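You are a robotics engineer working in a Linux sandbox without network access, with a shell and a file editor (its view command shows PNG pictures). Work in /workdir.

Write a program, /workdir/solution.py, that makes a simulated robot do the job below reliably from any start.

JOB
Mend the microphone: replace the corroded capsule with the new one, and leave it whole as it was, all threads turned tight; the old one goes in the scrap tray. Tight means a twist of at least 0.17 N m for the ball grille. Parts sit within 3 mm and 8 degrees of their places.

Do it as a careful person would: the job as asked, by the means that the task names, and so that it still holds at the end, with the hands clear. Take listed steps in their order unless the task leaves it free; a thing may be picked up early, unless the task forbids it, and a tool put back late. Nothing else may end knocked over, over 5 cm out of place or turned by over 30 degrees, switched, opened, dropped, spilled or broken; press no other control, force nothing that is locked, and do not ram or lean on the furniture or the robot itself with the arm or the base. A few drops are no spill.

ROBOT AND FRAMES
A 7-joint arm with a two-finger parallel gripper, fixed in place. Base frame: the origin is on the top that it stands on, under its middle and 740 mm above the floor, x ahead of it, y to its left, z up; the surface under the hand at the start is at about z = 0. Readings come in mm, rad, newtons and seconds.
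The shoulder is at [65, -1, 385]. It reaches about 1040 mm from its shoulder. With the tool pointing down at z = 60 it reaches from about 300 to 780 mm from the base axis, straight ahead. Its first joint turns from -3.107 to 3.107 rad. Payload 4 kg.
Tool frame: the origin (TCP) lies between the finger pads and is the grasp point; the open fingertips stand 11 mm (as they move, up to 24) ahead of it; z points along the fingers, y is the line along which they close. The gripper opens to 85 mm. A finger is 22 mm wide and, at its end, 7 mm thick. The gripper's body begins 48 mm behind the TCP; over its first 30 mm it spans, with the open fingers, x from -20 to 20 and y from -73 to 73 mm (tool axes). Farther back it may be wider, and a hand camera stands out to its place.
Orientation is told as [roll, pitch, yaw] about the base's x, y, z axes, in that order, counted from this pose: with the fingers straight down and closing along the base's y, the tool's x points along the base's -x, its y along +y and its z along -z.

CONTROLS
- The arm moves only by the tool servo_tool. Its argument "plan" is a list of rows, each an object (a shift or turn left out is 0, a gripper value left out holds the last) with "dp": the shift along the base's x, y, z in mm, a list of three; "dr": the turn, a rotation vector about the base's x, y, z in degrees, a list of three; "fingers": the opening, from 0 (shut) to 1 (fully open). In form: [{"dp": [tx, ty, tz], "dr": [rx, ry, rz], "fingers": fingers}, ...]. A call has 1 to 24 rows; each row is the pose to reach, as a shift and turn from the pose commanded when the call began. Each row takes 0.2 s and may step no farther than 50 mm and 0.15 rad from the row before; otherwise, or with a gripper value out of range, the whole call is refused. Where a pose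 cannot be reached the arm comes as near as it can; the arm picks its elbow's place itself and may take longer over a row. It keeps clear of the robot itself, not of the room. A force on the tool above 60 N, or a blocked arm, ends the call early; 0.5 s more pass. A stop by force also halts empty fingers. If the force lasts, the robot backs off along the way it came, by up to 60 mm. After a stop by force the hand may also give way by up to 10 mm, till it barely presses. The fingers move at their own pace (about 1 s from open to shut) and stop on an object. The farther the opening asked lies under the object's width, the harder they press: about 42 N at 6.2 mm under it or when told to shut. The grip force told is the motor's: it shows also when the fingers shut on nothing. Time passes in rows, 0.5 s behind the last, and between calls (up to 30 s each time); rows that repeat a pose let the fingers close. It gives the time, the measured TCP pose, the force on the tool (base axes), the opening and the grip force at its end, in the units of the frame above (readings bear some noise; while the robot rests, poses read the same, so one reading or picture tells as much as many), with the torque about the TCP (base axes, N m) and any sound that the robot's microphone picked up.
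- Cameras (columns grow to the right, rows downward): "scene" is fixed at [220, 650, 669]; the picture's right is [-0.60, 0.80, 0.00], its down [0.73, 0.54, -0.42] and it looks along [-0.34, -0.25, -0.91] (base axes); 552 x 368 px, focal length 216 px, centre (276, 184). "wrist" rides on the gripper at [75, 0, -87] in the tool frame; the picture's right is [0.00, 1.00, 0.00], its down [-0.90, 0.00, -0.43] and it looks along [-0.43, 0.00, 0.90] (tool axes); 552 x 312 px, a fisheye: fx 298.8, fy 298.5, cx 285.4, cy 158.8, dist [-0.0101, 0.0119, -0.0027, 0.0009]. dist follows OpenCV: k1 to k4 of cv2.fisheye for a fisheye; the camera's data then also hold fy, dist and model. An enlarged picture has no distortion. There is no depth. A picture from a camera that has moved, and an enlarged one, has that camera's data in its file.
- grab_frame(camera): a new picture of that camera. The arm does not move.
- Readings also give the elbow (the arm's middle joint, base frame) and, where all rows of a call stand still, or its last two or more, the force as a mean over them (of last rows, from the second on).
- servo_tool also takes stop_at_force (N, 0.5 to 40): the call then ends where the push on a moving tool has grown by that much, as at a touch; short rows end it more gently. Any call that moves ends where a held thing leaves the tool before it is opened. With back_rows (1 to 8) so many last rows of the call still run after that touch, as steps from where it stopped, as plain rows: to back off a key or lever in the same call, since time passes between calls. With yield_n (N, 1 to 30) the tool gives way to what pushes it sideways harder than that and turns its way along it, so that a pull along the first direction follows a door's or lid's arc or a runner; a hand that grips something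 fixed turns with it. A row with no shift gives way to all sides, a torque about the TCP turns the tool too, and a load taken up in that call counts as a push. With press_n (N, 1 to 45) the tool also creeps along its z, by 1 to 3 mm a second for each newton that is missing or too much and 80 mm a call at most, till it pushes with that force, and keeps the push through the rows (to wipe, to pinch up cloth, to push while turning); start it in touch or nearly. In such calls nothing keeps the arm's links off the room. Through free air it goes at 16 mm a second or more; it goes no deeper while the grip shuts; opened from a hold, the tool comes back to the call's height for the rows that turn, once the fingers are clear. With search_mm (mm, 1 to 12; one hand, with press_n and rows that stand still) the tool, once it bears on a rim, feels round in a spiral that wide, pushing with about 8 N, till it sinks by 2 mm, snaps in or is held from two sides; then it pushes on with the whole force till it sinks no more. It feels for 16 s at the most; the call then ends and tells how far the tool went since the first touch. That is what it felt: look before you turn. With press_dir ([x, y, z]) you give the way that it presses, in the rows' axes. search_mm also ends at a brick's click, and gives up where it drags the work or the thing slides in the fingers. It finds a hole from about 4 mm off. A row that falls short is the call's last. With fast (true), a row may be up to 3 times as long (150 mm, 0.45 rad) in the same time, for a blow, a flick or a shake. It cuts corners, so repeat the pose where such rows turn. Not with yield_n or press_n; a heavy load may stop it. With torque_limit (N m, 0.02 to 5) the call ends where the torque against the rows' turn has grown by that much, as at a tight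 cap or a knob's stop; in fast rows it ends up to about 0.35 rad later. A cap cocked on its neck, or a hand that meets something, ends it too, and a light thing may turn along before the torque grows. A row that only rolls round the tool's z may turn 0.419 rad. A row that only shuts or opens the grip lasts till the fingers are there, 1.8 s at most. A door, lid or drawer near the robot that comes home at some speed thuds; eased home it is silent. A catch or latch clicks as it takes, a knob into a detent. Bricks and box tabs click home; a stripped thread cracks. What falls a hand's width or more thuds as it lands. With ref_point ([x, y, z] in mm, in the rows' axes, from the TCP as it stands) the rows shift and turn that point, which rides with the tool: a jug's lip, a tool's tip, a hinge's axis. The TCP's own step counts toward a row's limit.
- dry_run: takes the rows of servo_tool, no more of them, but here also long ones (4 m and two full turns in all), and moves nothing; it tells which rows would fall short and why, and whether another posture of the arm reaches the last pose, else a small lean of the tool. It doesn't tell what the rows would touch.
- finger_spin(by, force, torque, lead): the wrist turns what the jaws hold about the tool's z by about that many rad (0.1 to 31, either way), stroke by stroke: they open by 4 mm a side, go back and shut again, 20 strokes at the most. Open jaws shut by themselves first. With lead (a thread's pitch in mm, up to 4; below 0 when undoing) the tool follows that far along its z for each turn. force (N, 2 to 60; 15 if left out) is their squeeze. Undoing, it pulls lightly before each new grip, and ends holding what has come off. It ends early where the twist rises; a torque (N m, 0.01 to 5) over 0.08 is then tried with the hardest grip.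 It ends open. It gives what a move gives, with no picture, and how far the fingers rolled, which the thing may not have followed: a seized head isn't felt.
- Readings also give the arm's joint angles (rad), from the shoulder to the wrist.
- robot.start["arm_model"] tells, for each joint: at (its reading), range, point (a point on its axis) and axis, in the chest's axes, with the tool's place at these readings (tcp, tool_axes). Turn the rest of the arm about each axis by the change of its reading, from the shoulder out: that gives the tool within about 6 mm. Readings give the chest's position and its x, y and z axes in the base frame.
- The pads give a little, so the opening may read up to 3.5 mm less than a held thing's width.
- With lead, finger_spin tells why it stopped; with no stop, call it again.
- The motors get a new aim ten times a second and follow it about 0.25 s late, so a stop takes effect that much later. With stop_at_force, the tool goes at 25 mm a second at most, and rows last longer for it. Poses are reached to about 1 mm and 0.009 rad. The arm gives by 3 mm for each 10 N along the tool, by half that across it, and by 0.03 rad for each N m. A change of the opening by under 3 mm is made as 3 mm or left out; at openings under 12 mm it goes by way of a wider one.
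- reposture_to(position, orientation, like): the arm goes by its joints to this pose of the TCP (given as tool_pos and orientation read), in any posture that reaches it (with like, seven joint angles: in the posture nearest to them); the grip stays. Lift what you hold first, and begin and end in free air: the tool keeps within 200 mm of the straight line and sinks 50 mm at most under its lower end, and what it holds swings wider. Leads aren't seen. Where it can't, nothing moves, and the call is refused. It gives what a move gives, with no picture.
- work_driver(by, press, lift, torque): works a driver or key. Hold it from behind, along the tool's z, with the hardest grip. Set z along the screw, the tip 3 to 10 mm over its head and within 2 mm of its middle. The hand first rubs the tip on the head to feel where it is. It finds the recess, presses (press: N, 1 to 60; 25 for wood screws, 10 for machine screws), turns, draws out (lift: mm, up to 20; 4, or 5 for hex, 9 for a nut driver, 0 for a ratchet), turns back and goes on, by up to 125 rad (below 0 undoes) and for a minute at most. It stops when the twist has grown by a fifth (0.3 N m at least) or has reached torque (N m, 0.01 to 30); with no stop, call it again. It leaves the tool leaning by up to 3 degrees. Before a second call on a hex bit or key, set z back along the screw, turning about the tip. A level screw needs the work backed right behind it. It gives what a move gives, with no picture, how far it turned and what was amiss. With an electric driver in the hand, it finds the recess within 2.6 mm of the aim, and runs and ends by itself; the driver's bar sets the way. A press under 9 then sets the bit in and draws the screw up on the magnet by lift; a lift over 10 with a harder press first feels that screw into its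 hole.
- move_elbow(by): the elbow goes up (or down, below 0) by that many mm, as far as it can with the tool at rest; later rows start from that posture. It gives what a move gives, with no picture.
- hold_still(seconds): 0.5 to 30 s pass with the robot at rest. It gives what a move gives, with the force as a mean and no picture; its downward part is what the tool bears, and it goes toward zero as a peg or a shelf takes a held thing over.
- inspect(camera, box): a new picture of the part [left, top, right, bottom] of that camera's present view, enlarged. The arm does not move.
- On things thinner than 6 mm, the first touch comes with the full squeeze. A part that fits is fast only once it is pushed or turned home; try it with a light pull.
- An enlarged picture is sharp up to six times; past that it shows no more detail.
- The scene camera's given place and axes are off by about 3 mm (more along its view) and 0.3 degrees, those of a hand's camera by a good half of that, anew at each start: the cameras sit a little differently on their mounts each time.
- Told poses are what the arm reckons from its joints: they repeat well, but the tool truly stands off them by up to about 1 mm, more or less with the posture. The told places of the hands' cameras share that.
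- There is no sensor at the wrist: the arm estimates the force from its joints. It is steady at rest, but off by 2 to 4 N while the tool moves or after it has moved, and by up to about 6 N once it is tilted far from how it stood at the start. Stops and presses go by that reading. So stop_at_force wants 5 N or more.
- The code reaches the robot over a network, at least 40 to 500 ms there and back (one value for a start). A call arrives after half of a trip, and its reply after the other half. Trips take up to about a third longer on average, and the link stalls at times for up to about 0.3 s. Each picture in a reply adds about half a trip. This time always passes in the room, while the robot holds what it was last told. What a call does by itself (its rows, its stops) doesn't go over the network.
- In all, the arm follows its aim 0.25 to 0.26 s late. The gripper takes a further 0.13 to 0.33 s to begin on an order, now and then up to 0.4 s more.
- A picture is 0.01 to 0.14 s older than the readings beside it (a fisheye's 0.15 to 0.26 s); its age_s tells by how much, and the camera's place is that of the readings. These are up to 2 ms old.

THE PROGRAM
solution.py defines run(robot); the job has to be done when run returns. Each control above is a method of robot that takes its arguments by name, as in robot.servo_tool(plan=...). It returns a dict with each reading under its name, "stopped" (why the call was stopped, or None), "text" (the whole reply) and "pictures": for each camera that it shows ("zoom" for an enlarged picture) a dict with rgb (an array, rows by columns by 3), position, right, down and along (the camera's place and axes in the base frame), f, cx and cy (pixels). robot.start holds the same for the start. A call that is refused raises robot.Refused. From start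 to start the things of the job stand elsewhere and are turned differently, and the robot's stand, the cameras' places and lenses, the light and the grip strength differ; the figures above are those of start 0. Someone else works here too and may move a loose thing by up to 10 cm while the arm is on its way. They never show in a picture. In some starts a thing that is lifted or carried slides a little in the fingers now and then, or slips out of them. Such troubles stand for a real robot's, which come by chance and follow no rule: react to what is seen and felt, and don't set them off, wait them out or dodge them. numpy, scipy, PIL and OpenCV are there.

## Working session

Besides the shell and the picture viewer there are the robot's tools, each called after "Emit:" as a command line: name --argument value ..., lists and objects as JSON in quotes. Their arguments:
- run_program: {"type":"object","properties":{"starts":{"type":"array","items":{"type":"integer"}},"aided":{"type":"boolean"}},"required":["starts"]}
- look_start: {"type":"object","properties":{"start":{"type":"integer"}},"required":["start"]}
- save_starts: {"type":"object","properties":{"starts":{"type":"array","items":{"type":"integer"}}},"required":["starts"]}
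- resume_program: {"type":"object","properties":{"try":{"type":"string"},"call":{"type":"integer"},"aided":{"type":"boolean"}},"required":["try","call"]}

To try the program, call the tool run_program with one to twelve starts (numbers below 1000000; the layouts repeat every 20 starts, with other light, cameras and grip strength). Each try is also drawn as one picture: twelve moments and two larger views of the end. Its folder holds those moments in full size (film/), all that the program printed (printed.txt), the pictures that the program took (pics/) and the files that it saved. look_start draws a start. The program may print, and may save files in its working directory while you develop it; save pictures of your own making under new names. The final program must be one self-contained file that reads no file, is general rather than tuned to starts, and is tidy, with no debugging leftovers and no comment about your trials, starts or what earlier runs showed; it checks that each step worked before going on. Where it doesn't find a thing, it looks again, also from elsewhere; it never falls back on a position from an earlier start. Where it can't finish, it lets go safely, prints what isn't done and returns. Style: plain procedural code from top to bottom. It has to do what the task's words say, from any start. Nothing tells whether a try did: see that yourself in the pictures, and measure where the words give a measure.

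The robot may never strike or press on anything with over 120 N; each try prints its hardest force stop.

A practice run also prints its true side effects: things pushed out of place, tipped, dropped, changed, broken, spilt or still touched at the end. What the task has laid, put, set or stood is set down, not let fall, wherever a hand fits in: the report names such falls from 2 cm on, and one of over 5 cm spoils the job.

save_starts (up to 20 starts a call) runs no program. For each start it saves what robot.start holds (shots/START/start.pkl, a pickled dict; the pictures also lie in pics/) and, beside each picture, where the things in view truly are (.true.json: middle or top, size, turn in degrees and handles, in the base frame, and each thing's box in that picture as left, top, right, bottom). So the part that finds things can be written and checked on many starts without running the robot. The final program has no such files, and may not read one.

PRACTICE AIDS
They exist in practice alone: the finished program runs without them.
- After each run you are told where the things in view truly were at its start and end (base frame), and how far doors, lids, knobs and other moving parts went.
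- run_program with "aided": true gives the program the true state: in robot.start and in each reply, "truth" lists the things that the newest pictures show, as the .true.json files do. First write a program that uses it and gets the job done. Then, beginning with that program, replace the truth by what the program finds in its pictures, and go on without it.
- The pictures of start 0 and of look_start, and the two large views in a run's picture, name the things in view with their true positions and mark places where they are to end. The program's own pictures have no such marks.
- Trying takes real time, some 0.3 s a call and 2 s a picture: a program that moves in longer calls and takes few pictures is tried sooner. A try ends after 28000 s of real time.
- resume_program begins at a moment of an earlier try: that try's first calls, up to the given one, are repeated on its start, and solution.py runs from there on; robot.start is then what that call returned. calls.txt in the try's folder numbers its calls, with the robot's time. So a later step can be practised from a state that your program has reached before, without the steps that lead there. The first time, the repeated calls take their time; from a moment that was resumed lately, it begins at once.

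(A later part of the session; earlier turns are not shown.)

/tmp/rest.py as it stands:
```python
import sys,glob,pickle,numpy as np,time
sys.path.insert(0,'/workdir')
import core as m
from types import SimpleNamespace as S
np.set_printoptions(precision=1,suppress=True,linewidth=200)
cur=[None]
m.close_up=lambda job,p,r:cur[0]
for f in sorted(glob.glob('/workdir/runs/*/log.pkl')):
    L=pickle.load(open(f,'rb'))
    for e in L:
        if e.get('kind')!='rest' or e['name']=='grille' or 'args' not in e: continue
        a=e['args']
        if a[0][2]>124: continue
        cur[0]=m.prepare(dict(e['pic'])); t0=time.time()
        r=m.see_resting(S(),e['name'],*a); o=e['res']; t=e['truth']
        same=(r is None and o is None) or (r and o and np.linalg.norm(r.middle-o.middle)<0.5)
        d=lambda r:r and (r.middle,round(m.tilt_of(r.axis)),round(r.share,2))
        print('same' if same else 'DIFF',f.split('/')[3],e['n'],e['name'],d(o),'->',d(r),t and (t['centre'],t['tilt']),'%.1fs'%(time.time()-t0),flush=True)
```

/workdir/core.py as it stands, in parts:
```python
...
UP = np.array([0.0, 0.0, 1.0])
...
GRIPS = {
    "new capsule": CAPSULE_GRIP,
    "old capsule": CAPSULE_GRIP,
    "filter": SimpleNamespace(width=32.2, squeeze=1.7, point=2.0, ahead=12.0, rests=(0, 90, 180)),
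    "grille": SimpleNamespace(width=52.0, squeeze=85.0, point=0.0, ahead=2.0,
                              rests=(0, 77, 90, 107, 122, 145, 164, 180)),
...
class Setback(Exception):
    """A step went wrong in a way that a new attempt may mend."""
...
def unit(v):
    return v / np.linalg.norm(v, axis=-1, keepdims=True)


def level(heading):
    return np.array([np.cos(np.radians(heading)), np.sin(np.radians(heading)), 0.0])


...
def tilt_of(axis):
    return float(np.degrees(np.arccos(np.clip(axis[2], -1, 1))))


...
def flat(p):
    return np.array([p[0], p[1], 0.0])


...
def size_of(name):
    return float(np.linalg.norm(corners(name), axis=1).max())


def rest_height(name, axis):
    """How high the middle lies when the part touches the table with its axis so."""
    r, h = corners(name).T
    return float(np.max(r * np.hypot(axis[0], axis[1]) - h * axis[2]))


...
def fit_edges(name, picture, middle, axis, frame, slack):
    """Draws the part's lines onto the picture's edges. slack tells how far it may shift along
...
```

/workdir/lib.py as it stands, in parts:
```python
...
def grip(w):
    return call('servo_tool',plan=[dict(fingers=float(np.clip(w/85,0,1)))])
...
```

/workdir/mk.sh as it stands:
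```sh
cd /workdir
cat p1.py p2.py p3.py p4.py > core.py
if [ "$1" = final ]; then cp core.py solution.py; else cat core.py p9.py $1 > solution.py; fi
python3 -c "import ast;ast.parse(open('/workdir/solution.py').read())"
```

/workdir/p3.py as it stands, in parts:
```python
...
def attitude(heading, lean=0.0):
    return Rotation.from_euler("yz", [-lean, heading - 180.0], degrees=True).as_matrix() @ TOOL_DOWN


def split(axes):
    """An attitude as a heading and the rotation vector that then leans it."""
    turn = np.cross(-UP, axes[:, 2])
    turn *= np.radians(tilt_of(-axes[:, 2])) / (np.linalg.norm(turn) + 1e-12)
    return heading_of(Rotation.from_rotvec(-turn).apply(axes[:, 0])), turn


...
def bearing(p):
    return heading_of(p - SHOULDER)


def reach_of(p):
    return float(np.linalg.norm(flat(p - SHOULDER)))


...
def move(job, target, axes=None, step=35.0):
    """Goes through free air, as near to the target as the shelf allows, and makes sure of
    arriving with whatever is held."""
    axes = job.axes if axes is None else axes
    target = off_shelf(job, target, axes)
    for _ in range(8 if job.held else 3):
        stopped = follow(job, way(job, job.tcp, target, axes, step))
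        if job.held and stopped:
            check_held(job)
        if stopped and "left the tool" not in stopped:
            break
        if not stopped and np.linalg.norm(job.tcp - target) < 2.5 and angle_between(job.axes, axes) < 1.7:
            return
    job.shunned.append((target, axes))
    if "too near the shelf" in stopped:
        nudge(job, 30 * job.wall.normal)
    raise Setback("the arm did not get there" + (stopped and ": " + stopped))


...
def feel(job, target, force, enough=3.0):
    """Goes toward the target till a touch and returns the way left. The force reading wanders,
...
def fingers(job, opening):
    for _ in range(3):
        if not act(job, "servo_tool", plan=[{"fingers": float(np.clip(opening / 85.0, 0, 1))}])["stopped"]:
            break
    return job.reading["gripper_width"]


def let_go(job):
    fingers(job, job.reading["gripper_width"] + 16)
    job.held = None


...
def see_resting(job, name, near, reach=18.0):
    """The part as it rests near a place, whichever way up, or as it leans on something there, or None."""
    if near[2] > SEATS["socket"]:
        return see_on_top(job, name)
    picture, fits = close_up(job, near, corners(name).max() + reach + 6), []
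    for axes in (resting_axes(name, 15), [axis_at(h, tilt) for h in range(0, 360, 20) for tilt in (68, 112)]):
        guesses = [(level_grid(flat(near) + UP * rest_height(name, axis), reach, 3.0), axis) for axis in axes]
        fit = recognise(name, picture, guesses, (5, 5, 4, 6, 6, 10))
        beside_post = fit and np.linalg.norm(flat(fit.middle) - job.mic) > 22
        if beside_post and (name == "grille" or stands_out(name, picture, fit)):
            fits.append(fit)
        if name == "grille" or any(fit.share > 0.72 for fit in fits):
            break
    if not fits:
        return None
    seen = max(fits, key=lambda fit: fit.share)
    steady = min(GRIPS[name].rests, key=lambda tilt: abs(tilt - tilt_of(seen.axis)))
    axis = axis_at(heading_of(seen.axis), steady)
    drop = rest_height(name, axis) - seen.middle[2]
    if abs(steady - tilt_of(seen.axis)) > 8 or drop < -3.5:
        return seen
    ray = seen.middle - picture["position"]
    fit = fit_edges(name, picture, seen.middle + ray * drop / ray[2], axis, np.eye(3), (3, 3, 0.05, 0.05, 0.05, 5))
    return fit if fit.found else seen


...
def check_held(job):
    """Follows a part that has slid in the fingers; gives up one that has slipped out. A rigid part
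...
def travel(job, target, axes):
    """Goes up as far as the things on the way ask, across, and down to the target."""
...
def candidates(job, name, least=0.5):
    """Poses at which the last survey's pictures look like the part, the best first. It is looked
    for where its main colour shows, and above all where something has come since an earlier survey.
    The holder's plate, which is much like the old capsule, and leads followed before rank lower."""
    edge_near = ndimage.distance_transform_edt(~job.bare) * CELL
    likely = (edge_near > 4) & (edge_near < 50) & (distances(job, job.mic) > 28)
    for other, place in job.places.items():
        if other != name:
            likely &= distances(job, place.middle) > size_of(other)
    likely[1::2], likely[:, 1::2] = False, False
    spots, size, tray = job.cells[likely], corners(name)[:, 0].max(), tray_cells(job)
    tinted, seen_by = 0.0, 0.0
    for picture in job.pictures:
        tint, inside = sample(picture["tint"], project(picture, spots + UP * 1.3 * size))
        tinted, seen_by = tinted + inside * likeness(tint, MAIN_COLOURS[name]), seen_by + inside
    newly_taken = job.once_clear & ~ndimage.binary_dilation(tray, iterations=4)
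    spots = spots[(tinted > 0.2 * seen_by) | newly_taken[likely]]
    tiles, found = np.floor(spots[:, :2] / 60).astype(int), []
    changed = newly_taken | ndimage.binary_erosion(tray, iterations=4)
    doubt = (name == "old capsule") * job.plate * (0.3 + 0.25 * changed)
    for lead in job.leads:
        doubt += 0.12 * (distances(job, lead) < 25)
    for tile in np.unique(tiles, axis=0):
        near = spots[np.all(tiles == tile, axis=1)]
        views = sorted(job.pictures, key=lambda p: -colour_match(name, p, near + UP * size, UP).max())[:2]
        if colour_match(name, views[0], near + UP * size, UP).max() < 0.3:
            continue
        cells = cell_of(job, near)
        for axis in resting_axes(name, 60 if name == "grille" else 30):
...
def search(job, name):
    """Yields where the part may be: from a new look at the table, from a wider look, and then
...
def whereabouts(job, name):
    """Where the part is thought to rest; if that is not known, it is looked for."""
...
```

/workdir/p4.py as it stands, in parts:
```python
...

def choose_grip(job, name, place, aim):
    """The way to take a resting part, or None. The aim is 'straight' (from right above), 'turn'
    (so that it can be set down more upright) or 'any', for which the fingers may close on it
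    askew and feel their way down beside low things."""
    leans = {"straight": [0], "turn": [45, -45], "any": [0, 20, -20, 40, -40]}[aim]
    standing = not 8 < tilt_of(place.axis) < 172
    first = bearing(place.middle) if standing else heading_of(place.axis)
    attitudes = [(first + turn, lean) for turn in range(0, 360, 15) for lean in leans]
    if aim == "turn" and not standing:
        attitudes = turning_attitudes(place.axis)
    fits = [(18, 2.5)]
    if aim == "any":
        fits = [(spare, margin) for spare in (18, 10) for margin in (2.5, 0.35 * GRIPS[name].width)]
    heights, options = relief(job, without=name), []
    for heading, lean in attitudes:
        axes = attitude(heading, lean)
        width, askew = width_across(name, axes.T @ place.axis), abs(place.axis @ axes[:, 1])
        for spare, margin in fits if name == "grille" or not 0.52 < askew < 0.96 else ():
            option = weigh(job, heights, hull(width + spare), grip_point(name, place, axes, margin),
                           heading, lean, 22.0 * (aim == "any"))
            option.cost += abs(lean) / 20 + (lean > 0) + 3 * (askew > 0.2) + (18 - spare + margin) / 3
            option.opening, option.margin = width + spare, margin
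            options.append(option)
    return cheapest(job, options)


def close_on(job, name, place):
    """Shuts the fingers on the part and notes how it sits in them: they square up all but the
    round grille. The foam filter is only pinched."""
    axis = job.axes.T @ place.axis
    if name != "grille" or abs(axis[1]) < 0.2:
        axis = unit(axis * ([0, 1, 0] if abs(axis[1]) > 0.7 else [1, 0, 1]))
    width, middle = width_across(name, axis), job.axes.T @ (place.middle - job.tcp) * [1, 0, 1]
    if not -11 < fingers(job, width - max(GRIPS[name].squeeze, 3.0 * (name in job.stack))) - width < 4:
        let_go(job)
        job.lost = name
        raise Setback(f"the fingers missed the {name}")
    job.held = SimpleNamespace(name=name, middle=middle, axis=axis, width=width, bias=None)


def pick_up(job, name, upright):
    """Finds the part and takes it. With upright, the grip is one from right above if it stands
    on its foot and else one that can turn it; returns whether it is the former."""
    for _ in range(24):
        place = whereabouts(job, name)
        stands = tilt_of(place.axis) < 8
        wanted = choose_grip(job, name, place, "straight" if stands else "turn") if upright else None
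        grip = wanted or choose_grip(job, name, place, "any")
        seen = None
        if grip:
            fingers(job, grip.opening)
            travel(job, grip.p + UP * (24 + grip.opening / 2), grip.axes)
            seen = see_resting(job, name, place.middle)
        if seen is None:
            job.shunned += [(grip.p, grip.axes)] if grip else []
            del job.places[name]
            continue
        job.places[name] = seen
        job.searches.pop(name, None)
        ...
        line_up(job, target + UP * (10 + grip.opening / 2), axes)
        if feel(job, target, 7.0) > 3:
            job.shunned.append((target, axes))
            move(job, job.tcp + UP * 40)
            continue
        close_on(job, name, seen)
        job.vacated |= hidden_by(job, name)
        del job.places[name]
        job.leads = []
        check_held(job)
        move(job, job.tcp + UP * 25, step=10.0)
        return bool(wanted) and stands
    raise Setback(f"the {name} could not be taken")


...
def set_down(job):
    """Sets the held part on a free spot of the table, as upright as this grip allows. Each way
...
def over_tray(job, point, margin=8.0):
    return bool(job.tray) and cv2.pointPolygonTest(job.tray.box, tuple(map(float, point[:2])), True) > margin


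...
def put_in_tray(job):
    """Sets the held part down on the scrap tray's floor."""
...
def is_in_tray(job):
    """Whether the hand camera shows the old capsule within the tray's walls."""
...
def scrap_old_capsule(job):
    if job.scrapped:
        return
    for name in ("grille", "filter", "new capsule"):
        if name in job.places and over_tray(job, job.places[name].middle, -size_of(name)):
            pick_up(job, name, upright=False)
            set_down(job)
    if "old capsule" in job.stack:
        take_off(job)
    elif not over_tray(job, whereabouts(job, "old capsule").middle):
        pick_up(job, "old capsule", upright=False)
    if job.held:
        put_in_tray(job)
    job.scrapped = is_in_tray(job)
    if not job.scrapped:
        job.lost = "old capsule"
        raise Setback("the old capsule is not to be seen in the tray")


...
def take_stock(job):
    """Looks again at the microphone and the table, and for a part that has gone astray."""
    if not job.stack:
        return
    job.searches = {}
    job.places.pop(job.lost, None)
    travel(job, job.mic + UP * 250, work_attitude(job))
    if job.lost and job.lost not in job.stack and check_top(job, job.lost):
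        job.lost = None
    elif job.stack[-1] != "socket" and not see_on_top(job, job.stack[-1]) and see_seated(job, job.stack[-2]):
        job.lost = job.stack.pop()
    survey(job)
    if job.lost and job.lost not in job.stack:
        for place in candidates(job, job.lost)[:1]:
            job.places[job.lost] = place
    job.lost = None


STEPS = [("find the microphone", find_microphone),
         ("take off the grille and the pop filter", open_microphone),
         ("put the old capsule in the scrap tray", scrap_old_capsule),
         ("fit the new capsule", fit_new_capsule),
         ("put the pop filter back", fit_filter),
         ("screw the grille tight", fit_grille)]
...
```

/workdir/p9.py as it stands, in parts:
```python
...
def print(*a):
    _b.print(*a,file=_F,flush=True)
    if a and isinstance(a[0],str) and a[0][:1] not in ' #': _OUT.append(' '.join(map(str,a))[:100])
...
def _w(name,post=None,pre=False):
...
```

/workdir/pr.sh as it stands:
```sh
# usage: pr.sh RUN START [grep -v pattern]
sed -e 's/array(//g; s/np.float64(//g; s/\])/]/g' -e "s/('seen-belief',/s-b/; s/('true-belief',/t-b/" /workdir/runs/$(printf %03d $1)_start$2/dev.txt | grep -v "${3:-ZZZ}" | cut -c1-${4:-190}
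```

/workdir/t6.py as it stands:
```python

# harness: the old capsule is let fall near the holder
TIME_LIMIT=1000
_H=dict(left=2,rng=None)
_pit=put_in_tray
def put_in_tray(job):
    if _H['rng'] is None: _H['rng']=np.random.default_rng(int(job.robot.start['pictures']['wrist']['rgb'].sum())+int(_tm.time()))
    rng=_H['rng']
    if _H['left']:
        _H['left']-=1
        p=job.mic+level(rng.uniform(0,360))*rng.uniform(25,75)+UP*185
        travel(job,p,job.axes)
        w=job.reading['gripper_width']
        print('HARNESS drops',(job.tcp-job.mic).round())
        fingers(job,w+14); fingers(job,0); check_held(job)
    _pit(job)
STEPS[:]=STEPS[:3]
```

View /workdir/runs/059_start2003/film.png

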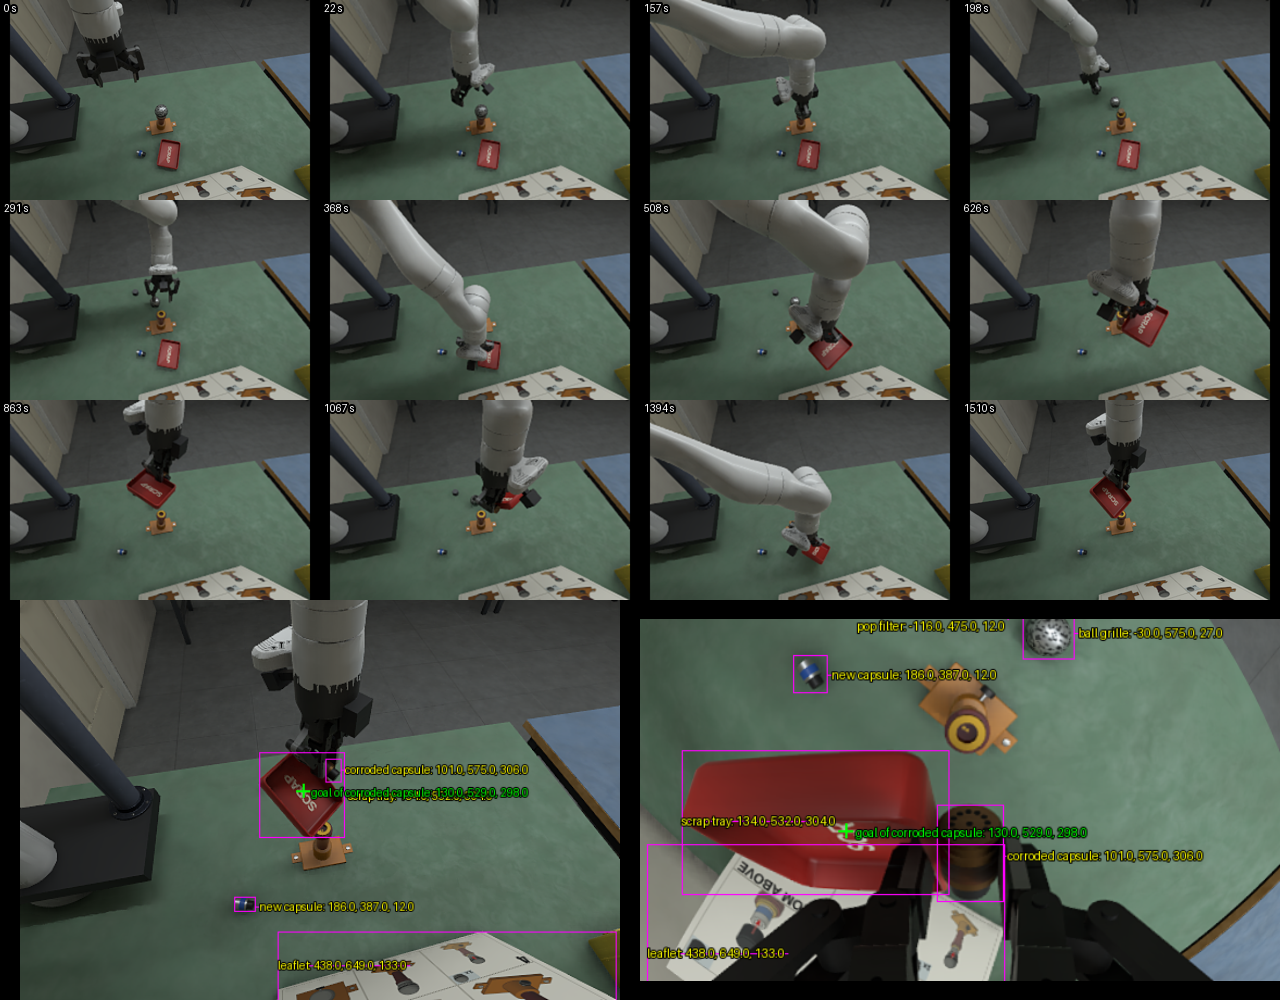

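```bash
cd /workdir; python3 - <<'E'
def edit(f,pairs):
    p=open(f).read()
    for a,b in pairs:
        assert p.count(a)==1,a
        p=p.replace(a,b)
    open(f,'w').write(p)
edit('p3.py',[('''    changed = newly_taken | ndimage.binary_erosion(tray, iterations=4)
    doubt = (name == "old capsule") * job.plate * (0.3 + 0.25 * changed)
''','''    changed, doubt = newly_taken | ndimage.binary_erosion(tray, iterations=4), np.zeros(tray.shape)
    if name == "old capsule":
        changed, doubt = newly_taken & ~job.plate, 0.25 * job.plate + 0.1 * tray
'''),
('''    The holder's plate, which is much like the old capsule, and leads followed before rank lower."""''',
 '''    Leads followed before rank lower, as do the holder and the tray for the old capsule, whose colour they share."""'''),
('''    if abs(steady - tilt_of(seen.axis)) > 8 or drop < -3.5:
        return seen
    ray = seen.middle - picture["position"]
    fit = fit_edges(name, picture, seen.middle + ray * drop / ray[2], axis, np.eye(3), (3, 3, 0.05, 0.05, 0.05, 5))
    return fit if fit.found else seen
''','''    if abs(steady - tilt_of(seen.axis)) < 8 and drop > -3.5:
        ray = seen.middle - picture["position"]
        fit = fit_edges(name, picture, seen.middle + ray * drop / ray[2], axis, np.eye(3), (3, 3, 0.05, 0.05, 0.05, 5))
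        seen = fit if fit.found else seen
    return seen if seen.middle[2] > rest_height(name, seen.axis) - 3.5 else None
''')])
edit('p4.py',[('''def choose_grip(job, name, place, aim):''','''def spans_tray_wall(job, option):
    """Whether the fingers would shut on a wall of the scrap tray as well."""
    across = np.linspace(-1, 1, 9)[:, None] * option.axes[:, 1] * (option.opening / 2 + 4)
    return len({over_tray(job, point, 0.0) for point in option.p + option.axes[:, 2] * 18 + across}) > 1


def choose_grip(job, name, place, aim):'''),
('''            option.opening, option.margin = width + spare, margin
            options.append(option)
''','''            option.opening, option.margin = width + spare, margin
            if not spans_tray_wall(job, option):
                options.append(option)
'''),
('''    if not -11 < fingers(job, width - max(GRIPS[name].squeeze, 3.0 * (name in job.stack))) - width < 4:
        let_go(job)
        job.lost = name
        raise Setback(f"the fingers missed the {name}")
    job.held = SimpleNamespace(name=name, middle=middle, axis=axis, width=width, bias=None)
''','''    excess = fingers(job, width - max(GRIPS[name].squeeze, 3.0 * (name in job.stack))) - width
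    if not -11 < excess < (1.5 if "capsule" in name else 4):
        give_up_grip(job, name, f"the fingers missed the {name}")
    job.held = SimpleNamespace(name=name, middle=middle, axis=axis, width=width, bias=None)


def make_room(job, name):
    """Moves away a loose part that lies close beside this one; returns whether there was one."""
    for other, place in job.places.items():
        gap = np.linalg.norm(flat(place.middle - job.places[name].middle)) - size_of(name) - size_of(other)
        movable = other != name and not (other == "old capsule" and job.scrapped)
        if movable and gap < 15 and choose_grip(job, other, place, "any"):
            pick_up(job, other, upright=False, crowded=True)
            set_down(job)
            return True
    return False
'''),
('''def close_on(job, name, place):''','''def give_up_grip(job, name, reason):
    job.shunned.append((job.tcp, job.axes))
    let_go(job)
    job.lost = name
    raise Setback(reason)


def close_on(job, name, place):'''),
('''def pick_up(job, name, upright):
    """Finds the part and takes it. With upright, the grip is one from right above if it stands
    on its foot and else one that can turn it; returns whether it is the former."""
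''','''def pick_up(job, name, upright, crowded=False):
    """Finds the part and takes it. With upright, the grip is one from right above if it stands
    on its foot and else one that can turn it; returns whether it is the former. With crowded,
    no room is made for it."""
'''),
('''        seen = None
        if grip:
''','''        if not crowded and (grip is None or grip.cost > 14) and make_room(job, name):
            continue
        seen = None
        if grip:
'''),
('''        job.leads = []
        check_held(job)
        move(job, job.tcp + UP * 25, step=10.0)
        return''','''        check_held(job)
        if feel(job, job.tcp + UP * 25, 14.0) > 15:
            give_up_grip(job, name, f"what was taken for the {name} is not loose")
        job.leads = []
        return'''),
('''    elif not over_tray(job, whereabouts(job, "old capsule").middle):
        pick_up(job, "old capsule", upright=False)
    if job.held:
        put_in_tray(job)
    job.scrapped = is_in_tray(job)
    if not job.scrapped:
        job.lost = "old capsule"
        raise Setback("the old capsule is not to be seen in the tray")
''','''    elif not is_in_tray(job):
        pick_up(job, "old capsule", upright=False)
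    if job.held:
        put_in_tray(job)
        if not is_in_tray(job):
            job.lost = "old capsule"
            raise Setback("the old capsule is not to be seen in the tray")
    job.scrapped = True
'''),
('''            job.places[job.lost] = place
    job.lost = None''','''            job.places[job.lost] = place
            job.leads.append(place.middle)
    job.lost = None''')])
E
sh mk.sh t6.py; timeout 500 python3 /tmp/rest.py > /tmp/rest.txt 2>&1; tail -3 /tmp/rest.txt; grep -h "held#" runs/0[45]*/dev.txt | grep capsule | awk '{print $2,$3,$5}' | sort | uniq -c | sort -k2,2 -k4,4n | tr '\n' ';'
```

```text
    beside_post = fit and np.linalg.norm(flat(fit.middle) - job.mic) > 22
                                                            ^^^^^^^
AttributeError: 'types.SimpleNamespace' object has no attribute 'mic'
      3 new capsule 23.2;      2 new capsule 23.4;     10 new capsule 23.5;     53 new capsule 23.6;     35 new capsule 23.7;      7 new capsule 23.8;     30 new capsule 23.9;     23 new capsule 24.0;     38 new capsule 24.1;      4 new capsule 39.6;      1 old capsule 22.4;      1 old capsule 22.7;      1 old capsule 22.8;     12 old capsule 23.2;      1 old capsule 23.4;      9 old capsule 23.5;     28 old capsule 23.6;     32 old capsule 23.7;      1 old capsule 23.8;     11 old capsule 23.9;     20 old capsule 24.0;      6 old capsule 24.1;      1 old capsule 26.3;      1 old capsule 36.6;      6 old capsule 36.8;      1 old capsule 40.0;      1 old capsule 40.3;      1 old capsule 40.5;
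```

```bash
cd /workdir; grep -B4 -A2 "held#.*capsule w \(39\|40\|36\)" runs/0[45]*/dev.txt | sed 's/array(//g; s/runs\///; s/np.float64//g' | cut -c1-200 | head -70; sed -i "s/m.see_resting(S(),/m.see_resting(S(mic=e.get('mic',np.zeros(3))),/" /tmp/rest.py; timeout 500 python3 /tmp/rest.py > /tmp/rest.txt 2>&1; grep -c same /tmp/rest.txt; grep DIFF /tmp/rest.txt | grep -v 058_ | sed 's/array//g'; grep same /tmp/rest.txt | grep -v "None -> None" | sed 's/array//g' | grep "059_start200[79]"
```

```text
042_start29/dev.txt-   rest#266 new capsule [241.5 504.3  11.9] tilt 90.0 sh 0.96 | true ([242.0, 503.0, 12.0], 90)
042_start29/dev.txt-   grip new capsule turn None bearing 70
042_start29/dev.txt-   grip new capsule any (86, 0, 58.60505362103169, 2.5, (4.0)) bearing 70
042_start29/dev.txt-   rest#271 new capsule [241.6 504.2  11.9] tilt 90.0 sh 0.95 | true ([242.0, 503.0, 12.0], 90)
042_start29/dev.txt:   held#276 new capsule w 39.6 None ('true-belief', [0.3, 1.2, 0. ]), 'tilt', 90, 90)
042_start29/dev.txt-#277 t578 set_down [] q [ 1.   1.1 -0.4  1.5  0.6  0.7 -0.2]
042_start29/dev.txt-   spot [184. 476.   0.] 60 0 13.3
042_start29/dev.txt:   held#283 new capsule w 39.6 None ('true-belief', [0.6, 0.7, 0.1]), 'tilt', 90, 90)
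042_start29/dev.txt-#287 t593 pick_up ['new capsule'] q [ 1.1  0.9 -0.3  1.7  0.5  0.6 -0.7]
042_start29/dev.txt-   grip new capsule turn (150, -45, 41.800000000000004, 2.5, (4.4)) bearing 75
--
051_start1012/dev.txt-   rest#162 new capsule [497.6 103.7  11.9] tilt 90.0 sh 0.93 | true None
051_start1012/dev.txt-   grip new capsule turn None bearing 13
051_start1012/dev.txt-   grip new capsule any (352, 0, 58.60505362150016, 2.5, (4.7)) bearing 13
051_start1012/dev.txt-   rest#167 new capsule [497.5 103.7  11.9] tilt 90.0 sh 0.92 | true None
051_start1012/dev.txt:   held#172 new capsule w 39.6 ('seen-belief', [ 1.5,  0.3, -0.5]), 'turn 0.0') None
051_start1012/dev.txt-#173 t383 set_down [] q [ 0.2  0.9  0.   1.9 -0.1  0.4 -0.3]
051_start1012/dev.txt-   spot [651.  76.   0.] 142 0 9.9
051_start1012/dev.txt:   held#179 new capsule w 39.6 ('seen-belief', [-2.4,  0. ,  2. ]), 'turn -0.0') None
051_start1012/dev.txt-#183 t400 pick_up ['new capsule'] q [-0.2  1.1 -0.6  1.3  0.7  1.   1.9]
051_start1012/dev.txt-   grip new capsule turn (52, -45, 41.79999999999999, 2.5, (3.5)) bearing 7
--
051_start1018/dev.txt-   grip old capsule any (367, -20, 41.8, 2.5, (7.8)) bearing 82
051_start1018/dev.txt-   rest#157 old capsule [140.8 558.2  11.9] tilt 90.0 sh 0.94 | true ([141.0, 558.0, 12.0], 90)
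051_start1018/dev.txt-   grip old capsule any (360, -20, 55.00001849669064, 8.399999999999999, (10.6)) bearing 82
051_start1018/dev.txt-   rest#162 old capsule [141.1 558.   11.9] tilt 90.0 sh 0.99 | true ([141.0, 558.0, 12.0], 90)
051_start1018/dev.txt:   held#167 old capsule w 36.8 ('seen-belief', [-1.2,  0.8,  2.6]), 'turn -0.0') ('true-belief', [0.5, 1.4, 0.3]), 'tilt', 90, 90)
051_start1018/dev.txt-#168 t377 put_in_tray [] q [ 1.8  1.1  0.3  1.4  0.2  0.7 -1.8]
051_start1018/dev.txt:   held#174 old capsule w 36.8 ('seen-belief', [-0.4,  0.7,  1.2]), 'turn -0.0') ('true-belief', [-0.6,  1.6,  0.1]), 'tilt', 90, 90)
051_start1018/dev.txt-   rest#183 old capsule [225.8 827.6  11.9] tilt 90.0 sh 0.99 | true ([226.0, 826.0, 16.0], 90)
051_start1018/dev.txt-#183 t394 pick_up ['new capsule'] q [ 1.2  1.  -0.3  1.2  0.5  0.5 -0.3]
--
051_start1061/dev.txt-   grip old capsule any (304, 0, 41.8, 2.5, (4.5)) bearing 4
051_start1061/dev.txt-   rest#158 old capsule [493.   26.2  11.9] tilt 90.0 sh 0.99 | true ([493.0, 27.0, 12.0], 90)
051_start1061/dev.txt-   grip old capsule any (277, -40, 58.60505362809573, 2.5, (9.8)) bearing 3
051_start1061/dev.txt-   rest#163 old capsule [493.4  26.   11.9] tilt 90.0 sh 0.99 | true ([493.0, 27.0, 12.0], 90)
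051_start1061/dev.txt:   held#170 old capsule w 40.3 None ('true-belief', [-1. , -0.7, -0.7]), 'tilt', 90, 90)
051_start1061/dev.txt-#171 t396 put_in_tray [] q [ 1.   1.2  0.8  1.8 -0.1  0.6 -1.9]
051_start1061/dev.txt-   room#173 servo_tool 7 room 11 swivel 39 [491.7  38.3 187.7] [ 1.1  1.   0.9  1.8 -0.   0.8 -1.8]
051_start1061/dev.txt-   room#174 servo_tool 3 room 1 swivel 31 [490.3  59.1 187.1] [ 1.   0.9  0.8  1.8  0.   0.8 -1.6]
051_start1061/dev.txt-   room#175 move_elbow 0 room 72 swivel 8 [490.7  58.8 187. ] [ 0.7  0.7  0.2  1.8  0.5  0.9 -2. ]
051_start1061/dev.txt:   held#180 old capsule w 40.0 ('seen-belief', [-1.2, -0.2, -0.2]), 'turn 0.0') ('true-belief', [ 0.8, -1.7, -0.3]), 'tilt', 90, 80)
051_start1061/dev.txt-   rest#189 old capsule [475.6 165.2  11.9] tilt 90.0 sh 1.00 | true ([477.0, 167.0, 16.0], 90)
051_start1061/dev.txt-#189 t420 pick_up ['new capsule'] q [ 0.1  0.7 -0.5  1.8  0.4  0.8 -0.3]
--
059_start2001/dev.txt-   grip old capsule any (9, 0, 41.8, 2.5, (2.0)) bearing 9
059_start2001/dev.txt-   rest#142 old capsule [475.4  73.6  11.9] tilt 90.0 sh 0.99 | true ([474.0, 72.0, 12.0], 90)
059_start2001/dev.txt-   grip old capsule any (75, 0, 55.00010698270265, 2.5, (5.9)) bearing 10
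059_start2001/dev.txt-   rest#147 old capsule [475.3  74.1  11.9] tilt 90.0 sh 0.99 | true ([474.0, 72.0, 12.0], 90)
059_start2001/dev.txt:   held#154 old capsule w 36.8 ('seen-belief', [-0. ,  0.5, -0.9]), 'turn 0.0') ('true-belief', [-2.9,  0.2, -0.2]), 'tilt', 90, 90)
059_start2001/dev.txt-#155 t348 put_in_tray [] q [ 0.   0.9 -0.2  1.9  0.4  0.4  0.8]
059_start2001/dev.txt:   held#161 old capsule w 36.8 ('seen-belief', [ 0.9,  0.5, -2.2]), 'turn 0.0') ('true-belief', [-1.9,  2.3, -0.4]), 'tilt', 90, 90)
059_start2001/dev.txt-#169 t362 survey [] q [ 0.3  0.6 -0.1  1.8  0.1  0.8 -0.1]
059_start2001/dev.txt-   tray None
--
059_start2003/dev.txt-   grip old capsule any (135, 20, 41.8, 2.5, (19.6)) bearing 90
059_start2003/dev.txt-   rest#112 old capsule [ 50.  584.   11.9] tilt 90.0 sh 0.99 | true ([51.0, 583.0, 12.0], 90)
059_start2003/dev.txt-   grip old capsule any (-8, -20, 55.00002122763889, 2.5, (8.6)) bearing 91
059_start2003/dev.txt-   rest#118 old capsule [ 51.  583.8  11.9] tilt 90.0 sh 0.90 | true ([51.0, 583.0, 12.0], 90)
059_start2003/dev.txt:   held#125 old capsule w 36.6 ('seen-belief', [1.3, 0.3, 0.3]), 'turn 0.0') ('true-belief', [1.1, 0.3, 0.2]), 'tilt', 90, 90)
059_start2003/dev.txt-HARNESS drops [ 32. -64. 186.]
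059_start2003/dev.txt-   #129 t309 servo_tool  | thud  [131.2, 507.3, 185.6] [-0.9, -1.5, -3.0] 50.7
--
059_start2005/dev.txt-   grip old capsule any (150, -20, 53.413328398716324, 8.399999999999999, (14.8)) bearing 75
059_start2005/dev.txt-   rest#113 old capsule [197.5 513.3  11.9] tilt 90.0 sh 0.98 | true ([197.0, 513.0, 12.0], 90)
059_start2005/dev.txt-   grip old capsule any (160, -20, 58.60505362115366, 8.399999999999999, (10.2)) bearing 75
059_start2005/dev.txt-   rest#118 old capsule [197.4 513.1  11.9] tilt 90.0 sh 1.00 | true ([197.0, 513.0, 12.0], 90)
059_start2005/dev.txt:   held#125 old capsule w 40.5 None ('true-belief', [ 0.8, -1.1,  0.7]), 'tilt', 90, 90)
059_start2005/dev.txt-HARNESS drops [ 17.  21. 185.]
059_start2005/dev.txt-Setback: the old capsule is no longer in the fingers.
105
DIFF 059_start2007 238 old capsule (([198.7, 502.8,   6.4]), 93, 0.68) -> None ([304.0, 550.0, 12.0], 90) 1.4s
DIFF 059_start2007 243 old capsule (([199.3, 502.8,   7.7]), 95, 0.68) -> None ([304.0, 550.0, 12.0], 90) 1.4s
DIFF 059_start2009 336 old capsule (([ 99.1, 502.8,   6.5]), 93, 0.59) -> None ([205.0, 579.0, 12.0], 90) 1.4s
DIFF 059_start2009 341 old capsule (([ 99.9, 503.4,   7.7]), 96, 0.64) -> None ([205.0, 579.0, 12.0], 90) 1.4s
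DIFF 059_start2009 404 old capsule (([ 99. , 503. ,   6.4]), 93, 0.62) -> None ([205.0, 579.0, 12.0], 90) 1.3s
DIFF 059_start2009 409 old capsule (([ 99.1, 503. ,   7.5]), 93, 0.62) -> None ([205.0, 579.0, 12.0], 90) 1.3s
same 059_start2009 129 old capsule (([205.1, 579.5,  11.9]), 90, 0.99) -> (([205.1, 579.5,  11.9]), 90, 0.99) ([205.0, 579.0, 12.0], 90) 0.5s
same 059_start2009 145 old capsule (([205.5, 579.4,  11.9]), 90, 0.98) -> (([205.5, 579.4,  11.9]), 90, 0.98) ([205.0, 579.0, 12.0], 90) 0.5s
same 059_start2009 175 old capsule (([205.5, 579.6,  11.9]), 90, 0.97) -> (([205.5, 579.6,  11.9]), 90, 0.97) ([205.0, 579.0, 12.0], 90) 0.6s
same 059_start2009 388 old capsule (([204.9, 579.4,  11.9]), 90, 0.98) -> (([204.9, 579.4,  11.9]), 90, 0.98) ([205.0, 579.0, 12.0], 90) 0.7s
same 059_start2009 444 old capsule (([204.8, 579.2,  11.9]), 90, 0.97) -> (([204.8, 579.2,  11.9]), 90, 0.97) ([205.0, 579.0, 12.0], 90) 0.6s
```

```bash
cd /workdir; python3 - <<'E'
p=open('p4.py').read()
a='''(1.5 if "capsule" in name else 4)'''
assert a in p
open('p4.py','w').write(p.replace(a,'(1.5 if width < 30 else 4)'))
E
cat > t6.py <<'E'

# harness: the old capsule is let fall beside things
TIME_LIMIT=1300
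_H=dict(left=None,rng=None)
_pit=put_in_tray
def put_in_tray(job):
    if _H['rng'] is None:
        _H['rng']=np.random.default_rng(int(job.robot.start['pictures']['wrist']['rgb'].sum())+int(_tm.time()))
        _H['left']=list(_H['rng'].permutation(['grille','tray','plate']))
    rng=_H['rng']
    if _H['left']:
        kind=_H['left'].pop()
        if kind=='grille': spot=flat(job.places['grille'].middle)+level(rng.uniform(0,360))*rng.uniform(36,42); z=80
        elif kind=='tray' and job.tray:
            b=job.tray.box; i=min(range(4),key=lambda i:reach_of(flat((b[i]+b[i-1])/2))+rng.uniform(0,60)); q=flat(b[i]+(b[i-1]-b[i])*rng.uniform(0.1,0.9)); out=unit(flat((b[i]+b[i-1])/2)-job.tray.middle)
            spot=q+out*rng.uniform(13,17); z=50
        else: spot=job.mic-level(bearing(job.mic)+rng.uniform(-40,40))*rng.uniform(36,48); z=170
        axes=attitude(bearing(spot))
        travel(job,spot+UP*z-axes@job.held.middle,axes)
        w=job.reading['gripper_width']
        print('HARNESS drops',kind,(job.tcp-job.mic).round())
        fingers(job,w+14); move(job,job.tcp+UP*30) if False else None; fingers(job,0); check_held(job)
    _pit(job)
_w('make_room',lambda r,job,n:r and print('made room'))
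STEPS[:]=STEPS[:3]
E
sh mk.sh t6.py
```

```text
(no output)
```

Emit:
run_program --starts '[2007,2003,2004,2009,2001,2005,2012,2014]' --aided true

```text
start 2007: the program ran to its end; ended at 490 s after 228 calls; force stops 0; side effects: none; picture: runs/060_start2007/film.png
truly, at the start (base frame, mm): new capsule middle [126.0, 548.0, 12.0], turned 10.0 degrees; ball grille middle [200.0, 570.0, 145.0], turned -90.0 degrees; scrap tray top [253.0, 424.0, 4.0], turned 43.0 degrees
truly, at the end (base frame, mm): pop filter middle [29.0, 610.0, 12.0], turned -74.0 degrees; new capsule middle [126.0, 548.0, 12.0], turned 10.0 degrees; ball grille middle [330.0, 550.0, 27.0], turned 79.0 degrees; corroded capsule middle [257.0, 428.0, 23.0], turned 178.0 degrees; scrap tray top [258.0, 428.0, 4.0], turned 40.0 degrees; scrap tray middle [258.0, 428.0, 11.0], turned 40.0 degrees; leaflet middle [537.0, 502.0, 133.0], turned -87.0 degrees
HARNESS drops tray [ -26. -176.   70.] | Setback: the old capsule is no longer in the fingers. | HARNESS drops grille [127.  21.  95.] | Setback: the old capsule is no longer in the fingers. | HARNESS drops plate [  2. -41. 185.] | Setback: the old capsule is no longer in the fingers. | The microphone is mended. | cpu 57

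start 2003: the program ran to its end; ended at 512 s after 251 calls; force stops 0; side effects: none; picture: runs/060_start2003/film.png
truly, at the start (base frame, mm): new capsule middle [208.0, 463.0, 12.0], turned 63.0 degrees; ball grille middle [100.0, 570.0, 145.0], turned -90.0 degrees; scrap tray top [231.0, 577.0, 4.0], turned -22.0 degrees; scrap tray middle [231.0, 577.0, 11.0], turned -22.0 degrees
truly, at the end (base frame, mm): pop filter middle [-115.0, 475.0, 12.0], turned -65.0 degrees; new capsule middle [208.0, 463.0, 12.0], turned 63.0 degrees; ball grille middle [5.0, 492.0, 27.0], turned 163.0 degrees; corroded capsule middle [229.0, 581.0, 16.0], turned 104.0 degrees; scrap tray top [232.0, 578.0, 4.0], turned -22.0 degrees; scrap tray middle [232.0, 578.0, 11.0], turned -22.0 degrees; leaflet middle [438.0, 649.0, 133.0], turned -87.0 degrees
HARNESS drops tray [ 96. -44.  68.] | Setback: the old capsule is no longer in the fingers. | HARNESS drops plate [-24. -31. 194.] | Setback: the old capsule is no longer in the fingers. | HARNESS drops grille [-85.  -6.  98.] | Setback: the old capsule is no longer in the fingers. | made room | The microphone is mended. | cpu 70

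start 2004: the program ran to its end; ended at 487 s after 250 calls; force stops 0; side effects: none; picture: runs/060_start2004/film.png
truly, at the start (base frame, mm): new capsule middle [263.0, 434.0, 12.0], turned 91.0 degrees; ball grille middle [150.0, 570.0, 145.0], turned -90.0 degrees; scrap tray top [242.0, 732.0, 4.0], turned -77.0 degrees
truly, at the end (base frame, mm): pop filter middle [25.0, 564.0, 12.0], turned -77.0 degrees; new capsule middle [263.0, 434.0, 12.0], turned 91.0 degrees; ball grille middle [341.0, 538.0, 27.0], turned 138.0 degrees; corroded capsule middle [243.0, 734.0, 16.0], turned -14.0 degrees; scrap tray top [242.0, 732.0, 4.0], turned -77.0 degrees; scrap tray middle [242.0, 732.0, 11.0], turned -77.0 degrees; leaflet middle [513.0, 469.0, 133.0], turned -104.0 degrees
HARNESS drops plate [-18. -38. 190.] | Setback: the old capsule is no longer in the fingers. | Setback: the old capsule is no longer in the fingers. | HARNESS drops grille [91.  9. 95.] | Setback: the old capsule is no longer in the fingers. | made room | The microphone is mended. | cpu 63

start 2009: the program ran to its end; ended at 536 s after 266 calls; force stops 0; side effects: none; picture: runs/060_start2009/film.png
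truly, at the start (base frame, mm): new capsule middle [191.0, 659.0, 12.0], turned -7.0 degrees; ball grille middle [100.0, 570.0, 145.0], turned -90.0 degrees; scrap tray top [126.0, 826.0, 4.0], turned -122.0 degrees
truly, at the end (base frame, mm): pop filter middle [-25.0, 565.0, 12.0], turned -76.0 degrees; new capsule middle [191.0, 659.0, 12.0], turned -7.0 degrees; ball grille middle [290.0, 491.0, 27.0], turned 108.0 degrees; corroded capsule middle [5.0, 477.0, 12.0], turned -83.0 degrees; scrap tray top [126.0, 826.0, 4.0], turned -122.0 degrees; scrap tray middle [126.0, 826.0, 11.0], turned -122.0 degrees
HARNESS drops plate [  4. -45. 190.] | Setback: the old capsule is no longer in the fingers. | HARNESS drops grille [130.  19. 104.] | Setback: the old capsule is no longer in the fingers. | made room | Setback: the fingers missed the old capsule. | Setback: the arm did not get there. | The microphone is mended. | cpu 68

start 2001: the program ran to its end; ended at 441 s after 232 calls; force stops 0; side effects: none; picture: runs/060_start2001/film.png
truly, at the start (base frame, mm): new capsule middle [698.0, 198.0, 12.0], turned 115.0 degrees; ball grille middle [580.0, 0.0, 145.0], turned 0.0 degrees; scrap tray top [487.0, 170.0, 4.0], turned -155.0 degrees; scrap tray middle [487.0, 170.0, 11.0], turned -155.0 degrees; leaflet middle [598.0, 353.0, 133.0], turned -1.0 degrees
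truly, at the end (base frame, mm): pop filter middle [574.0, -125.0, 12.0], turned -14.0 degrees; new capsule middle [698.0, 198.0, 12.0], turned 115.0 degrees; ball grille middle [635.0, 115.0, 27.0], turned -166.0 degrees; corroded capsule middle [490.0, 170.0, 23.0], turned -99.0 degrees; scrap tray top [487.0, 170.0, 4.0], turned -155.0 degrees; leaflet middle [598.0, 353.0, 133.0], turned -1.0 degrees; scrap tray middle [487.0, 170.0, 11.0], turned -155.0 degrees
HARNESS drops grille [ 61. 155.  99.] | Setback: the old capsule is no longer in the fingers. | HARNESS drops plate [-45.  20. 186.] | Setback: the old capsule is no longer in the fingers. | HARNESS drops tray [-160.  138.   62.] | Setback: the old capsule is no longer in the fingers. | The microphone is mended. | cpu 51

start 2005: the program ran to its end; ended at 537 s after 253 calls; force stops 0; side effects: none; picture: runs/060_start2005/film.png
truly, at the start (base frame, mm): new capsule middle [227.0, 508.0, 12.0], turned -158.0 degrees; ball grille middle [150.0, 520.0, 145.0], turned -90.0 degrees; scrap tray top [211.0, 665.0, 4.0], turned -102.0 degrees
truly, at the end (base frame, mm): pop filter middle [54.0, 619.0, 12.0], turned -79.0 degrees; new capsule middle [227.0, 508.0, 12.0], turned -158.0 degrees; ball grille middle [325.0, 546.0, 27.0], turned 138.0 degrees; corroded capsule middle [211.0, 663.0, 16.0], turned 64.0 degrees; scrap tray top [211.0, 664.0, 4.0], turned -103.0 degrees; scrap tray middle [211.0, 664.0, 11.0], turned -103.0 degrees; leaflet middle [467.0, 402.0, 133.0], turned -106.0 degrees
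HARNESS drops plate [ 14. -39. 189.] | Setback: the old capsule is no longer in the fingers. | HARNESS drops tray [12. 83. 70.] | Setback: the old capsule is no longer in the fingers. | HARNESS drops grille [-87.  -1.  96.] | Setback: the old capsule is no longer in the fingers. | made room | The microphone is mended. | cpu 67

start 2012: the program ran to its end; ended at 520 s after 263 calls; force stops 0; side effects: none; picture: runs/060_start2012/film.png
truly, at the start (base frame, mm): new capsule middle [493.0, 167.0, 12.0], turned -163.0 degrees; ball grille middle [580.0, 200.0, 145.0], turned 0.0 degrees; scrap tray top [424.0, 304.0, 4.0], turned 39.0 degrees; scrap tray middle [424.0, 304.0, 11.0], turned 39.0 degrees
truly, at the end (base frame, mm): pop filter middle [575.0, 73.0, 12.0], turned -13.0 degrees; new capsule middle [493.0, 167.0, 12.0], turned -163.0 degrees; ball grille middle [575.0, 314.0, 27.0], turned -165.0 degrees; corroded capsule middle [423.0, 307.0, 16.0], turned 40.0 degrees; scrap tray top [422.0, 307.0, 4.0], turned 39.0 degrees; scrap tray middle [422.0, 307.0, 11.0], turned 39.0 degrees; leaflet middle [672.0, 564.0, 133.0], turned 6.0 degrees
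HARNESS drops grille [-45. 105. 100.] | Setback: the old capsule is no longer in the fingers. | HARNESS drops tray [-220.   69.   67.] | Setback: the old capsule is no longer in the fingers. | HARNESS drops plate [-32. -24. 185.] | Setback: the old capsule is no longer in the fingers. | The microphone is mended. | cpu 64

start 2014: the program ran to its end; ended at 469 s after 224 calls; force stops 0; side effects: none; picture: runs/060_start2014/film.png
truly, at the start (base frame, mm): new capsule middle [271.0, 322.0, 12.0], turned -47.0 degrees; ball grille middle [403.0, 332.0, 145.0], turned -135.0 degrees; scrap tray top [556.0, 428.0, 4.0], turned -107.0 degrees; scrap tray middle [556.0, 428.0, 11.0], turned -107.0 degrees; leaflet middle [698.0, 62.0, 133.0], turned -130.0 degrees
truly, at the end (base frame, mm): pop filter middle [337.0, 447.0, 12.0], turned -121.0 degrees; new capsule middle [267.0, 323.0, 12.0], turned -141.0 degrees; ball grille middle [501.0, 252.0, 27.0], turned 37.0 degrees; corroded capsule middle [559.0, 436.0, 16.0], turned 130.0 degrees; scrap tray top [557.0, 433.0, 4.0], turned -105.0 degrees; scrap tray middle [557.0, 433.0, 11.0], turned -105.0 degrees
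HARNESS drops tray [161.  13.  70.] | Setback: the old capsule is no longer in the fingers. | HARNESS drops grille [117. -52.  94.] | Setback: the old capsule is no longer in the fingers. | HARNESS drops plate [-38. -16. 180.] | Setback: the old capsule is no longer in the fingers. | The microphone is mended. | cpu 57
```

```bash
cd /workdir; sh pr.sh 60 2009 "room#\|tray \[" 210 | sed -n '/made room/,$p' | head -60; grep "rest#" runs/060*/dev.txt | python3 -c "
import sys,re,numpy as np
for l in sys.stdin:
    m=re.search(r'rest#\d+ ([a-z ]+) \[(.*?)\] tilt (\S+) sh (\S+) \| true (.*)',l)
    if not m: continue
    p=np.array(m[2].split(),float); t=re.match(r'\(\[(.*?)\]',m[5])
    e=np.linalg.norm(np.array(t[1].split(','),float)-p) if t else 999
    if e>=5 or float(m[4])<0.85: print(l.strip()[5:150], round(e))
"
```

```text
made room
   grip old capsule any (377, 0, 41.8, 2.5, 1.4)) bearing 77
   rest#181 old capsule [178.5 544.4  11.9] tilt 90.0 sh 1.00 | true ([178.0, 545.0, 12.0], 90)
   grip old capsule any (23, 0, 53.41332839868498, 2.5, 4.4)) bearing 78
   rest#186 old capsule [178.3 544.8  11.9] tilt 90.0 sh 1.00 | true ([178.0, 545.0, 12.0], 90)
Setback: the fingers missed the old capsule.
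#193 t398 withdraw [] q [ 1.3  1.1 -0.1  1.4  0.1  0.6 -1. ]
#195 t402 take_stock [] q [ 1.3  0.7 -0.1  1.2  0.1  1.3 -1. ]
   seated#198 socket [100.1 570.4 124. ] tilt 0.0 sh 1.00 | true None
   top#198 old capsule None | true ([178.0, 545.0, 12.0], 90)
#198 t406 survey [] q [ 1.3  0.8 -0.4  1.2  0.3  1.2 -0.2]
   cand old capsule [([180.0, 545.0, 12.0], 0, 90), ([95.0, 510.0, 18.0], 0, 0), ([325.0, 470.0, 18.0], -180, 180)]
   rest#212 old capsule None | true None
#212 t442 pick_up ['old capsule'] q [ 1.2  1.  -0.4  1.2  0.4  0.5  0.1]
   grip old capsule any (0, 20, 41.8, 2.5, 4.3)) bearing 78
   rest#217 old capsule [177.1 545.6  11.9] tilt 90.0 sh 0.98 | true ([178.0, 545.0, 12.0], 90)
   held#224 old capsule w 23.7 s-b [-0.3,  0.3,  0.9], 'turn -0.0') t-b [0. , 1.1, 0.2], 'tilt', 90, 90)
Setback: the arm did not get there.
#234 t477 withdraw [] q [ 1.5  1.5 -0.2  0.   0.2  1.6 -0.1]
#235 t478 set_down [] q [ 1.5  1.5 -0.2  0.   0.2  1.6 -0.1]
   spot [  5. 475.   0.] 187 20 16.5
   held#241 old capsule w 23.7 s-b [-0.5,  0.4,  1.3], 'turn 0.0') t-b [-0.8,  0.5,  0.5], 'tilt', 90, 90)
#247 t497 take_stock [] q [ 1.4  0.5 -0.5  1.5  0.3  1.2  1.3]
#249 t502 survey [] q [ 1.5  0.8 -0.1  1.3  0.   1.1 -0. ]
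   rest#263 old capsule [149.4 855.   14.2] tilt 67.0 sh 0.57 | true None
#263 t527 withdraw [] q [ 1.6  1.   0.1  1.2  0.2  0.5 -0.5]
The microphone is mended.
cpu 68
060_start2001/dev.txt:   rest#193 old capsule [439.1 144.   18.5] tilt 0.0 sh 0.73 | true ([415.0, 136.0, 19.0], 180) 25
060_start2001/dev.txt:   rest#198 old capsule [418.4 139.   18.5] tilt 0.0 sh 0.66 | true ([415.0, 136.0, 19.0], 180) 5
060_start2003/dev.txt:   rest#199 grille [-25.7 565.9  27. ] tilt 0.0 sh 0.84 | true ([-25.0, 565.0, 27.0], 0) 1
060_start2009/dev.txt:   rest#115 old capsule [ 91.5 487.5  11.9] tilt 90.0 sh 0.79 | true ([92.0, 488.0, 14.0], 97) 2
060_start2009/dev.txt:   rest#120 old capsule [ 92.  487.3  11.9] tilt 90.0 sh 0.77 | true ([92.0, 488.0, 14.0], 97) 2
060_start2009/dev.txt:   rest#263 old capsule [149.4 855.   14.2] tilt 67.0 sh 0.57 | true None 999
060_start2012/dev.txt:   rest#219 old capsule [472.2 278.8  14.7] tilt 67.9 sh 0.64 | true ([482.0, 281.0, 12.0], 90) 10
```

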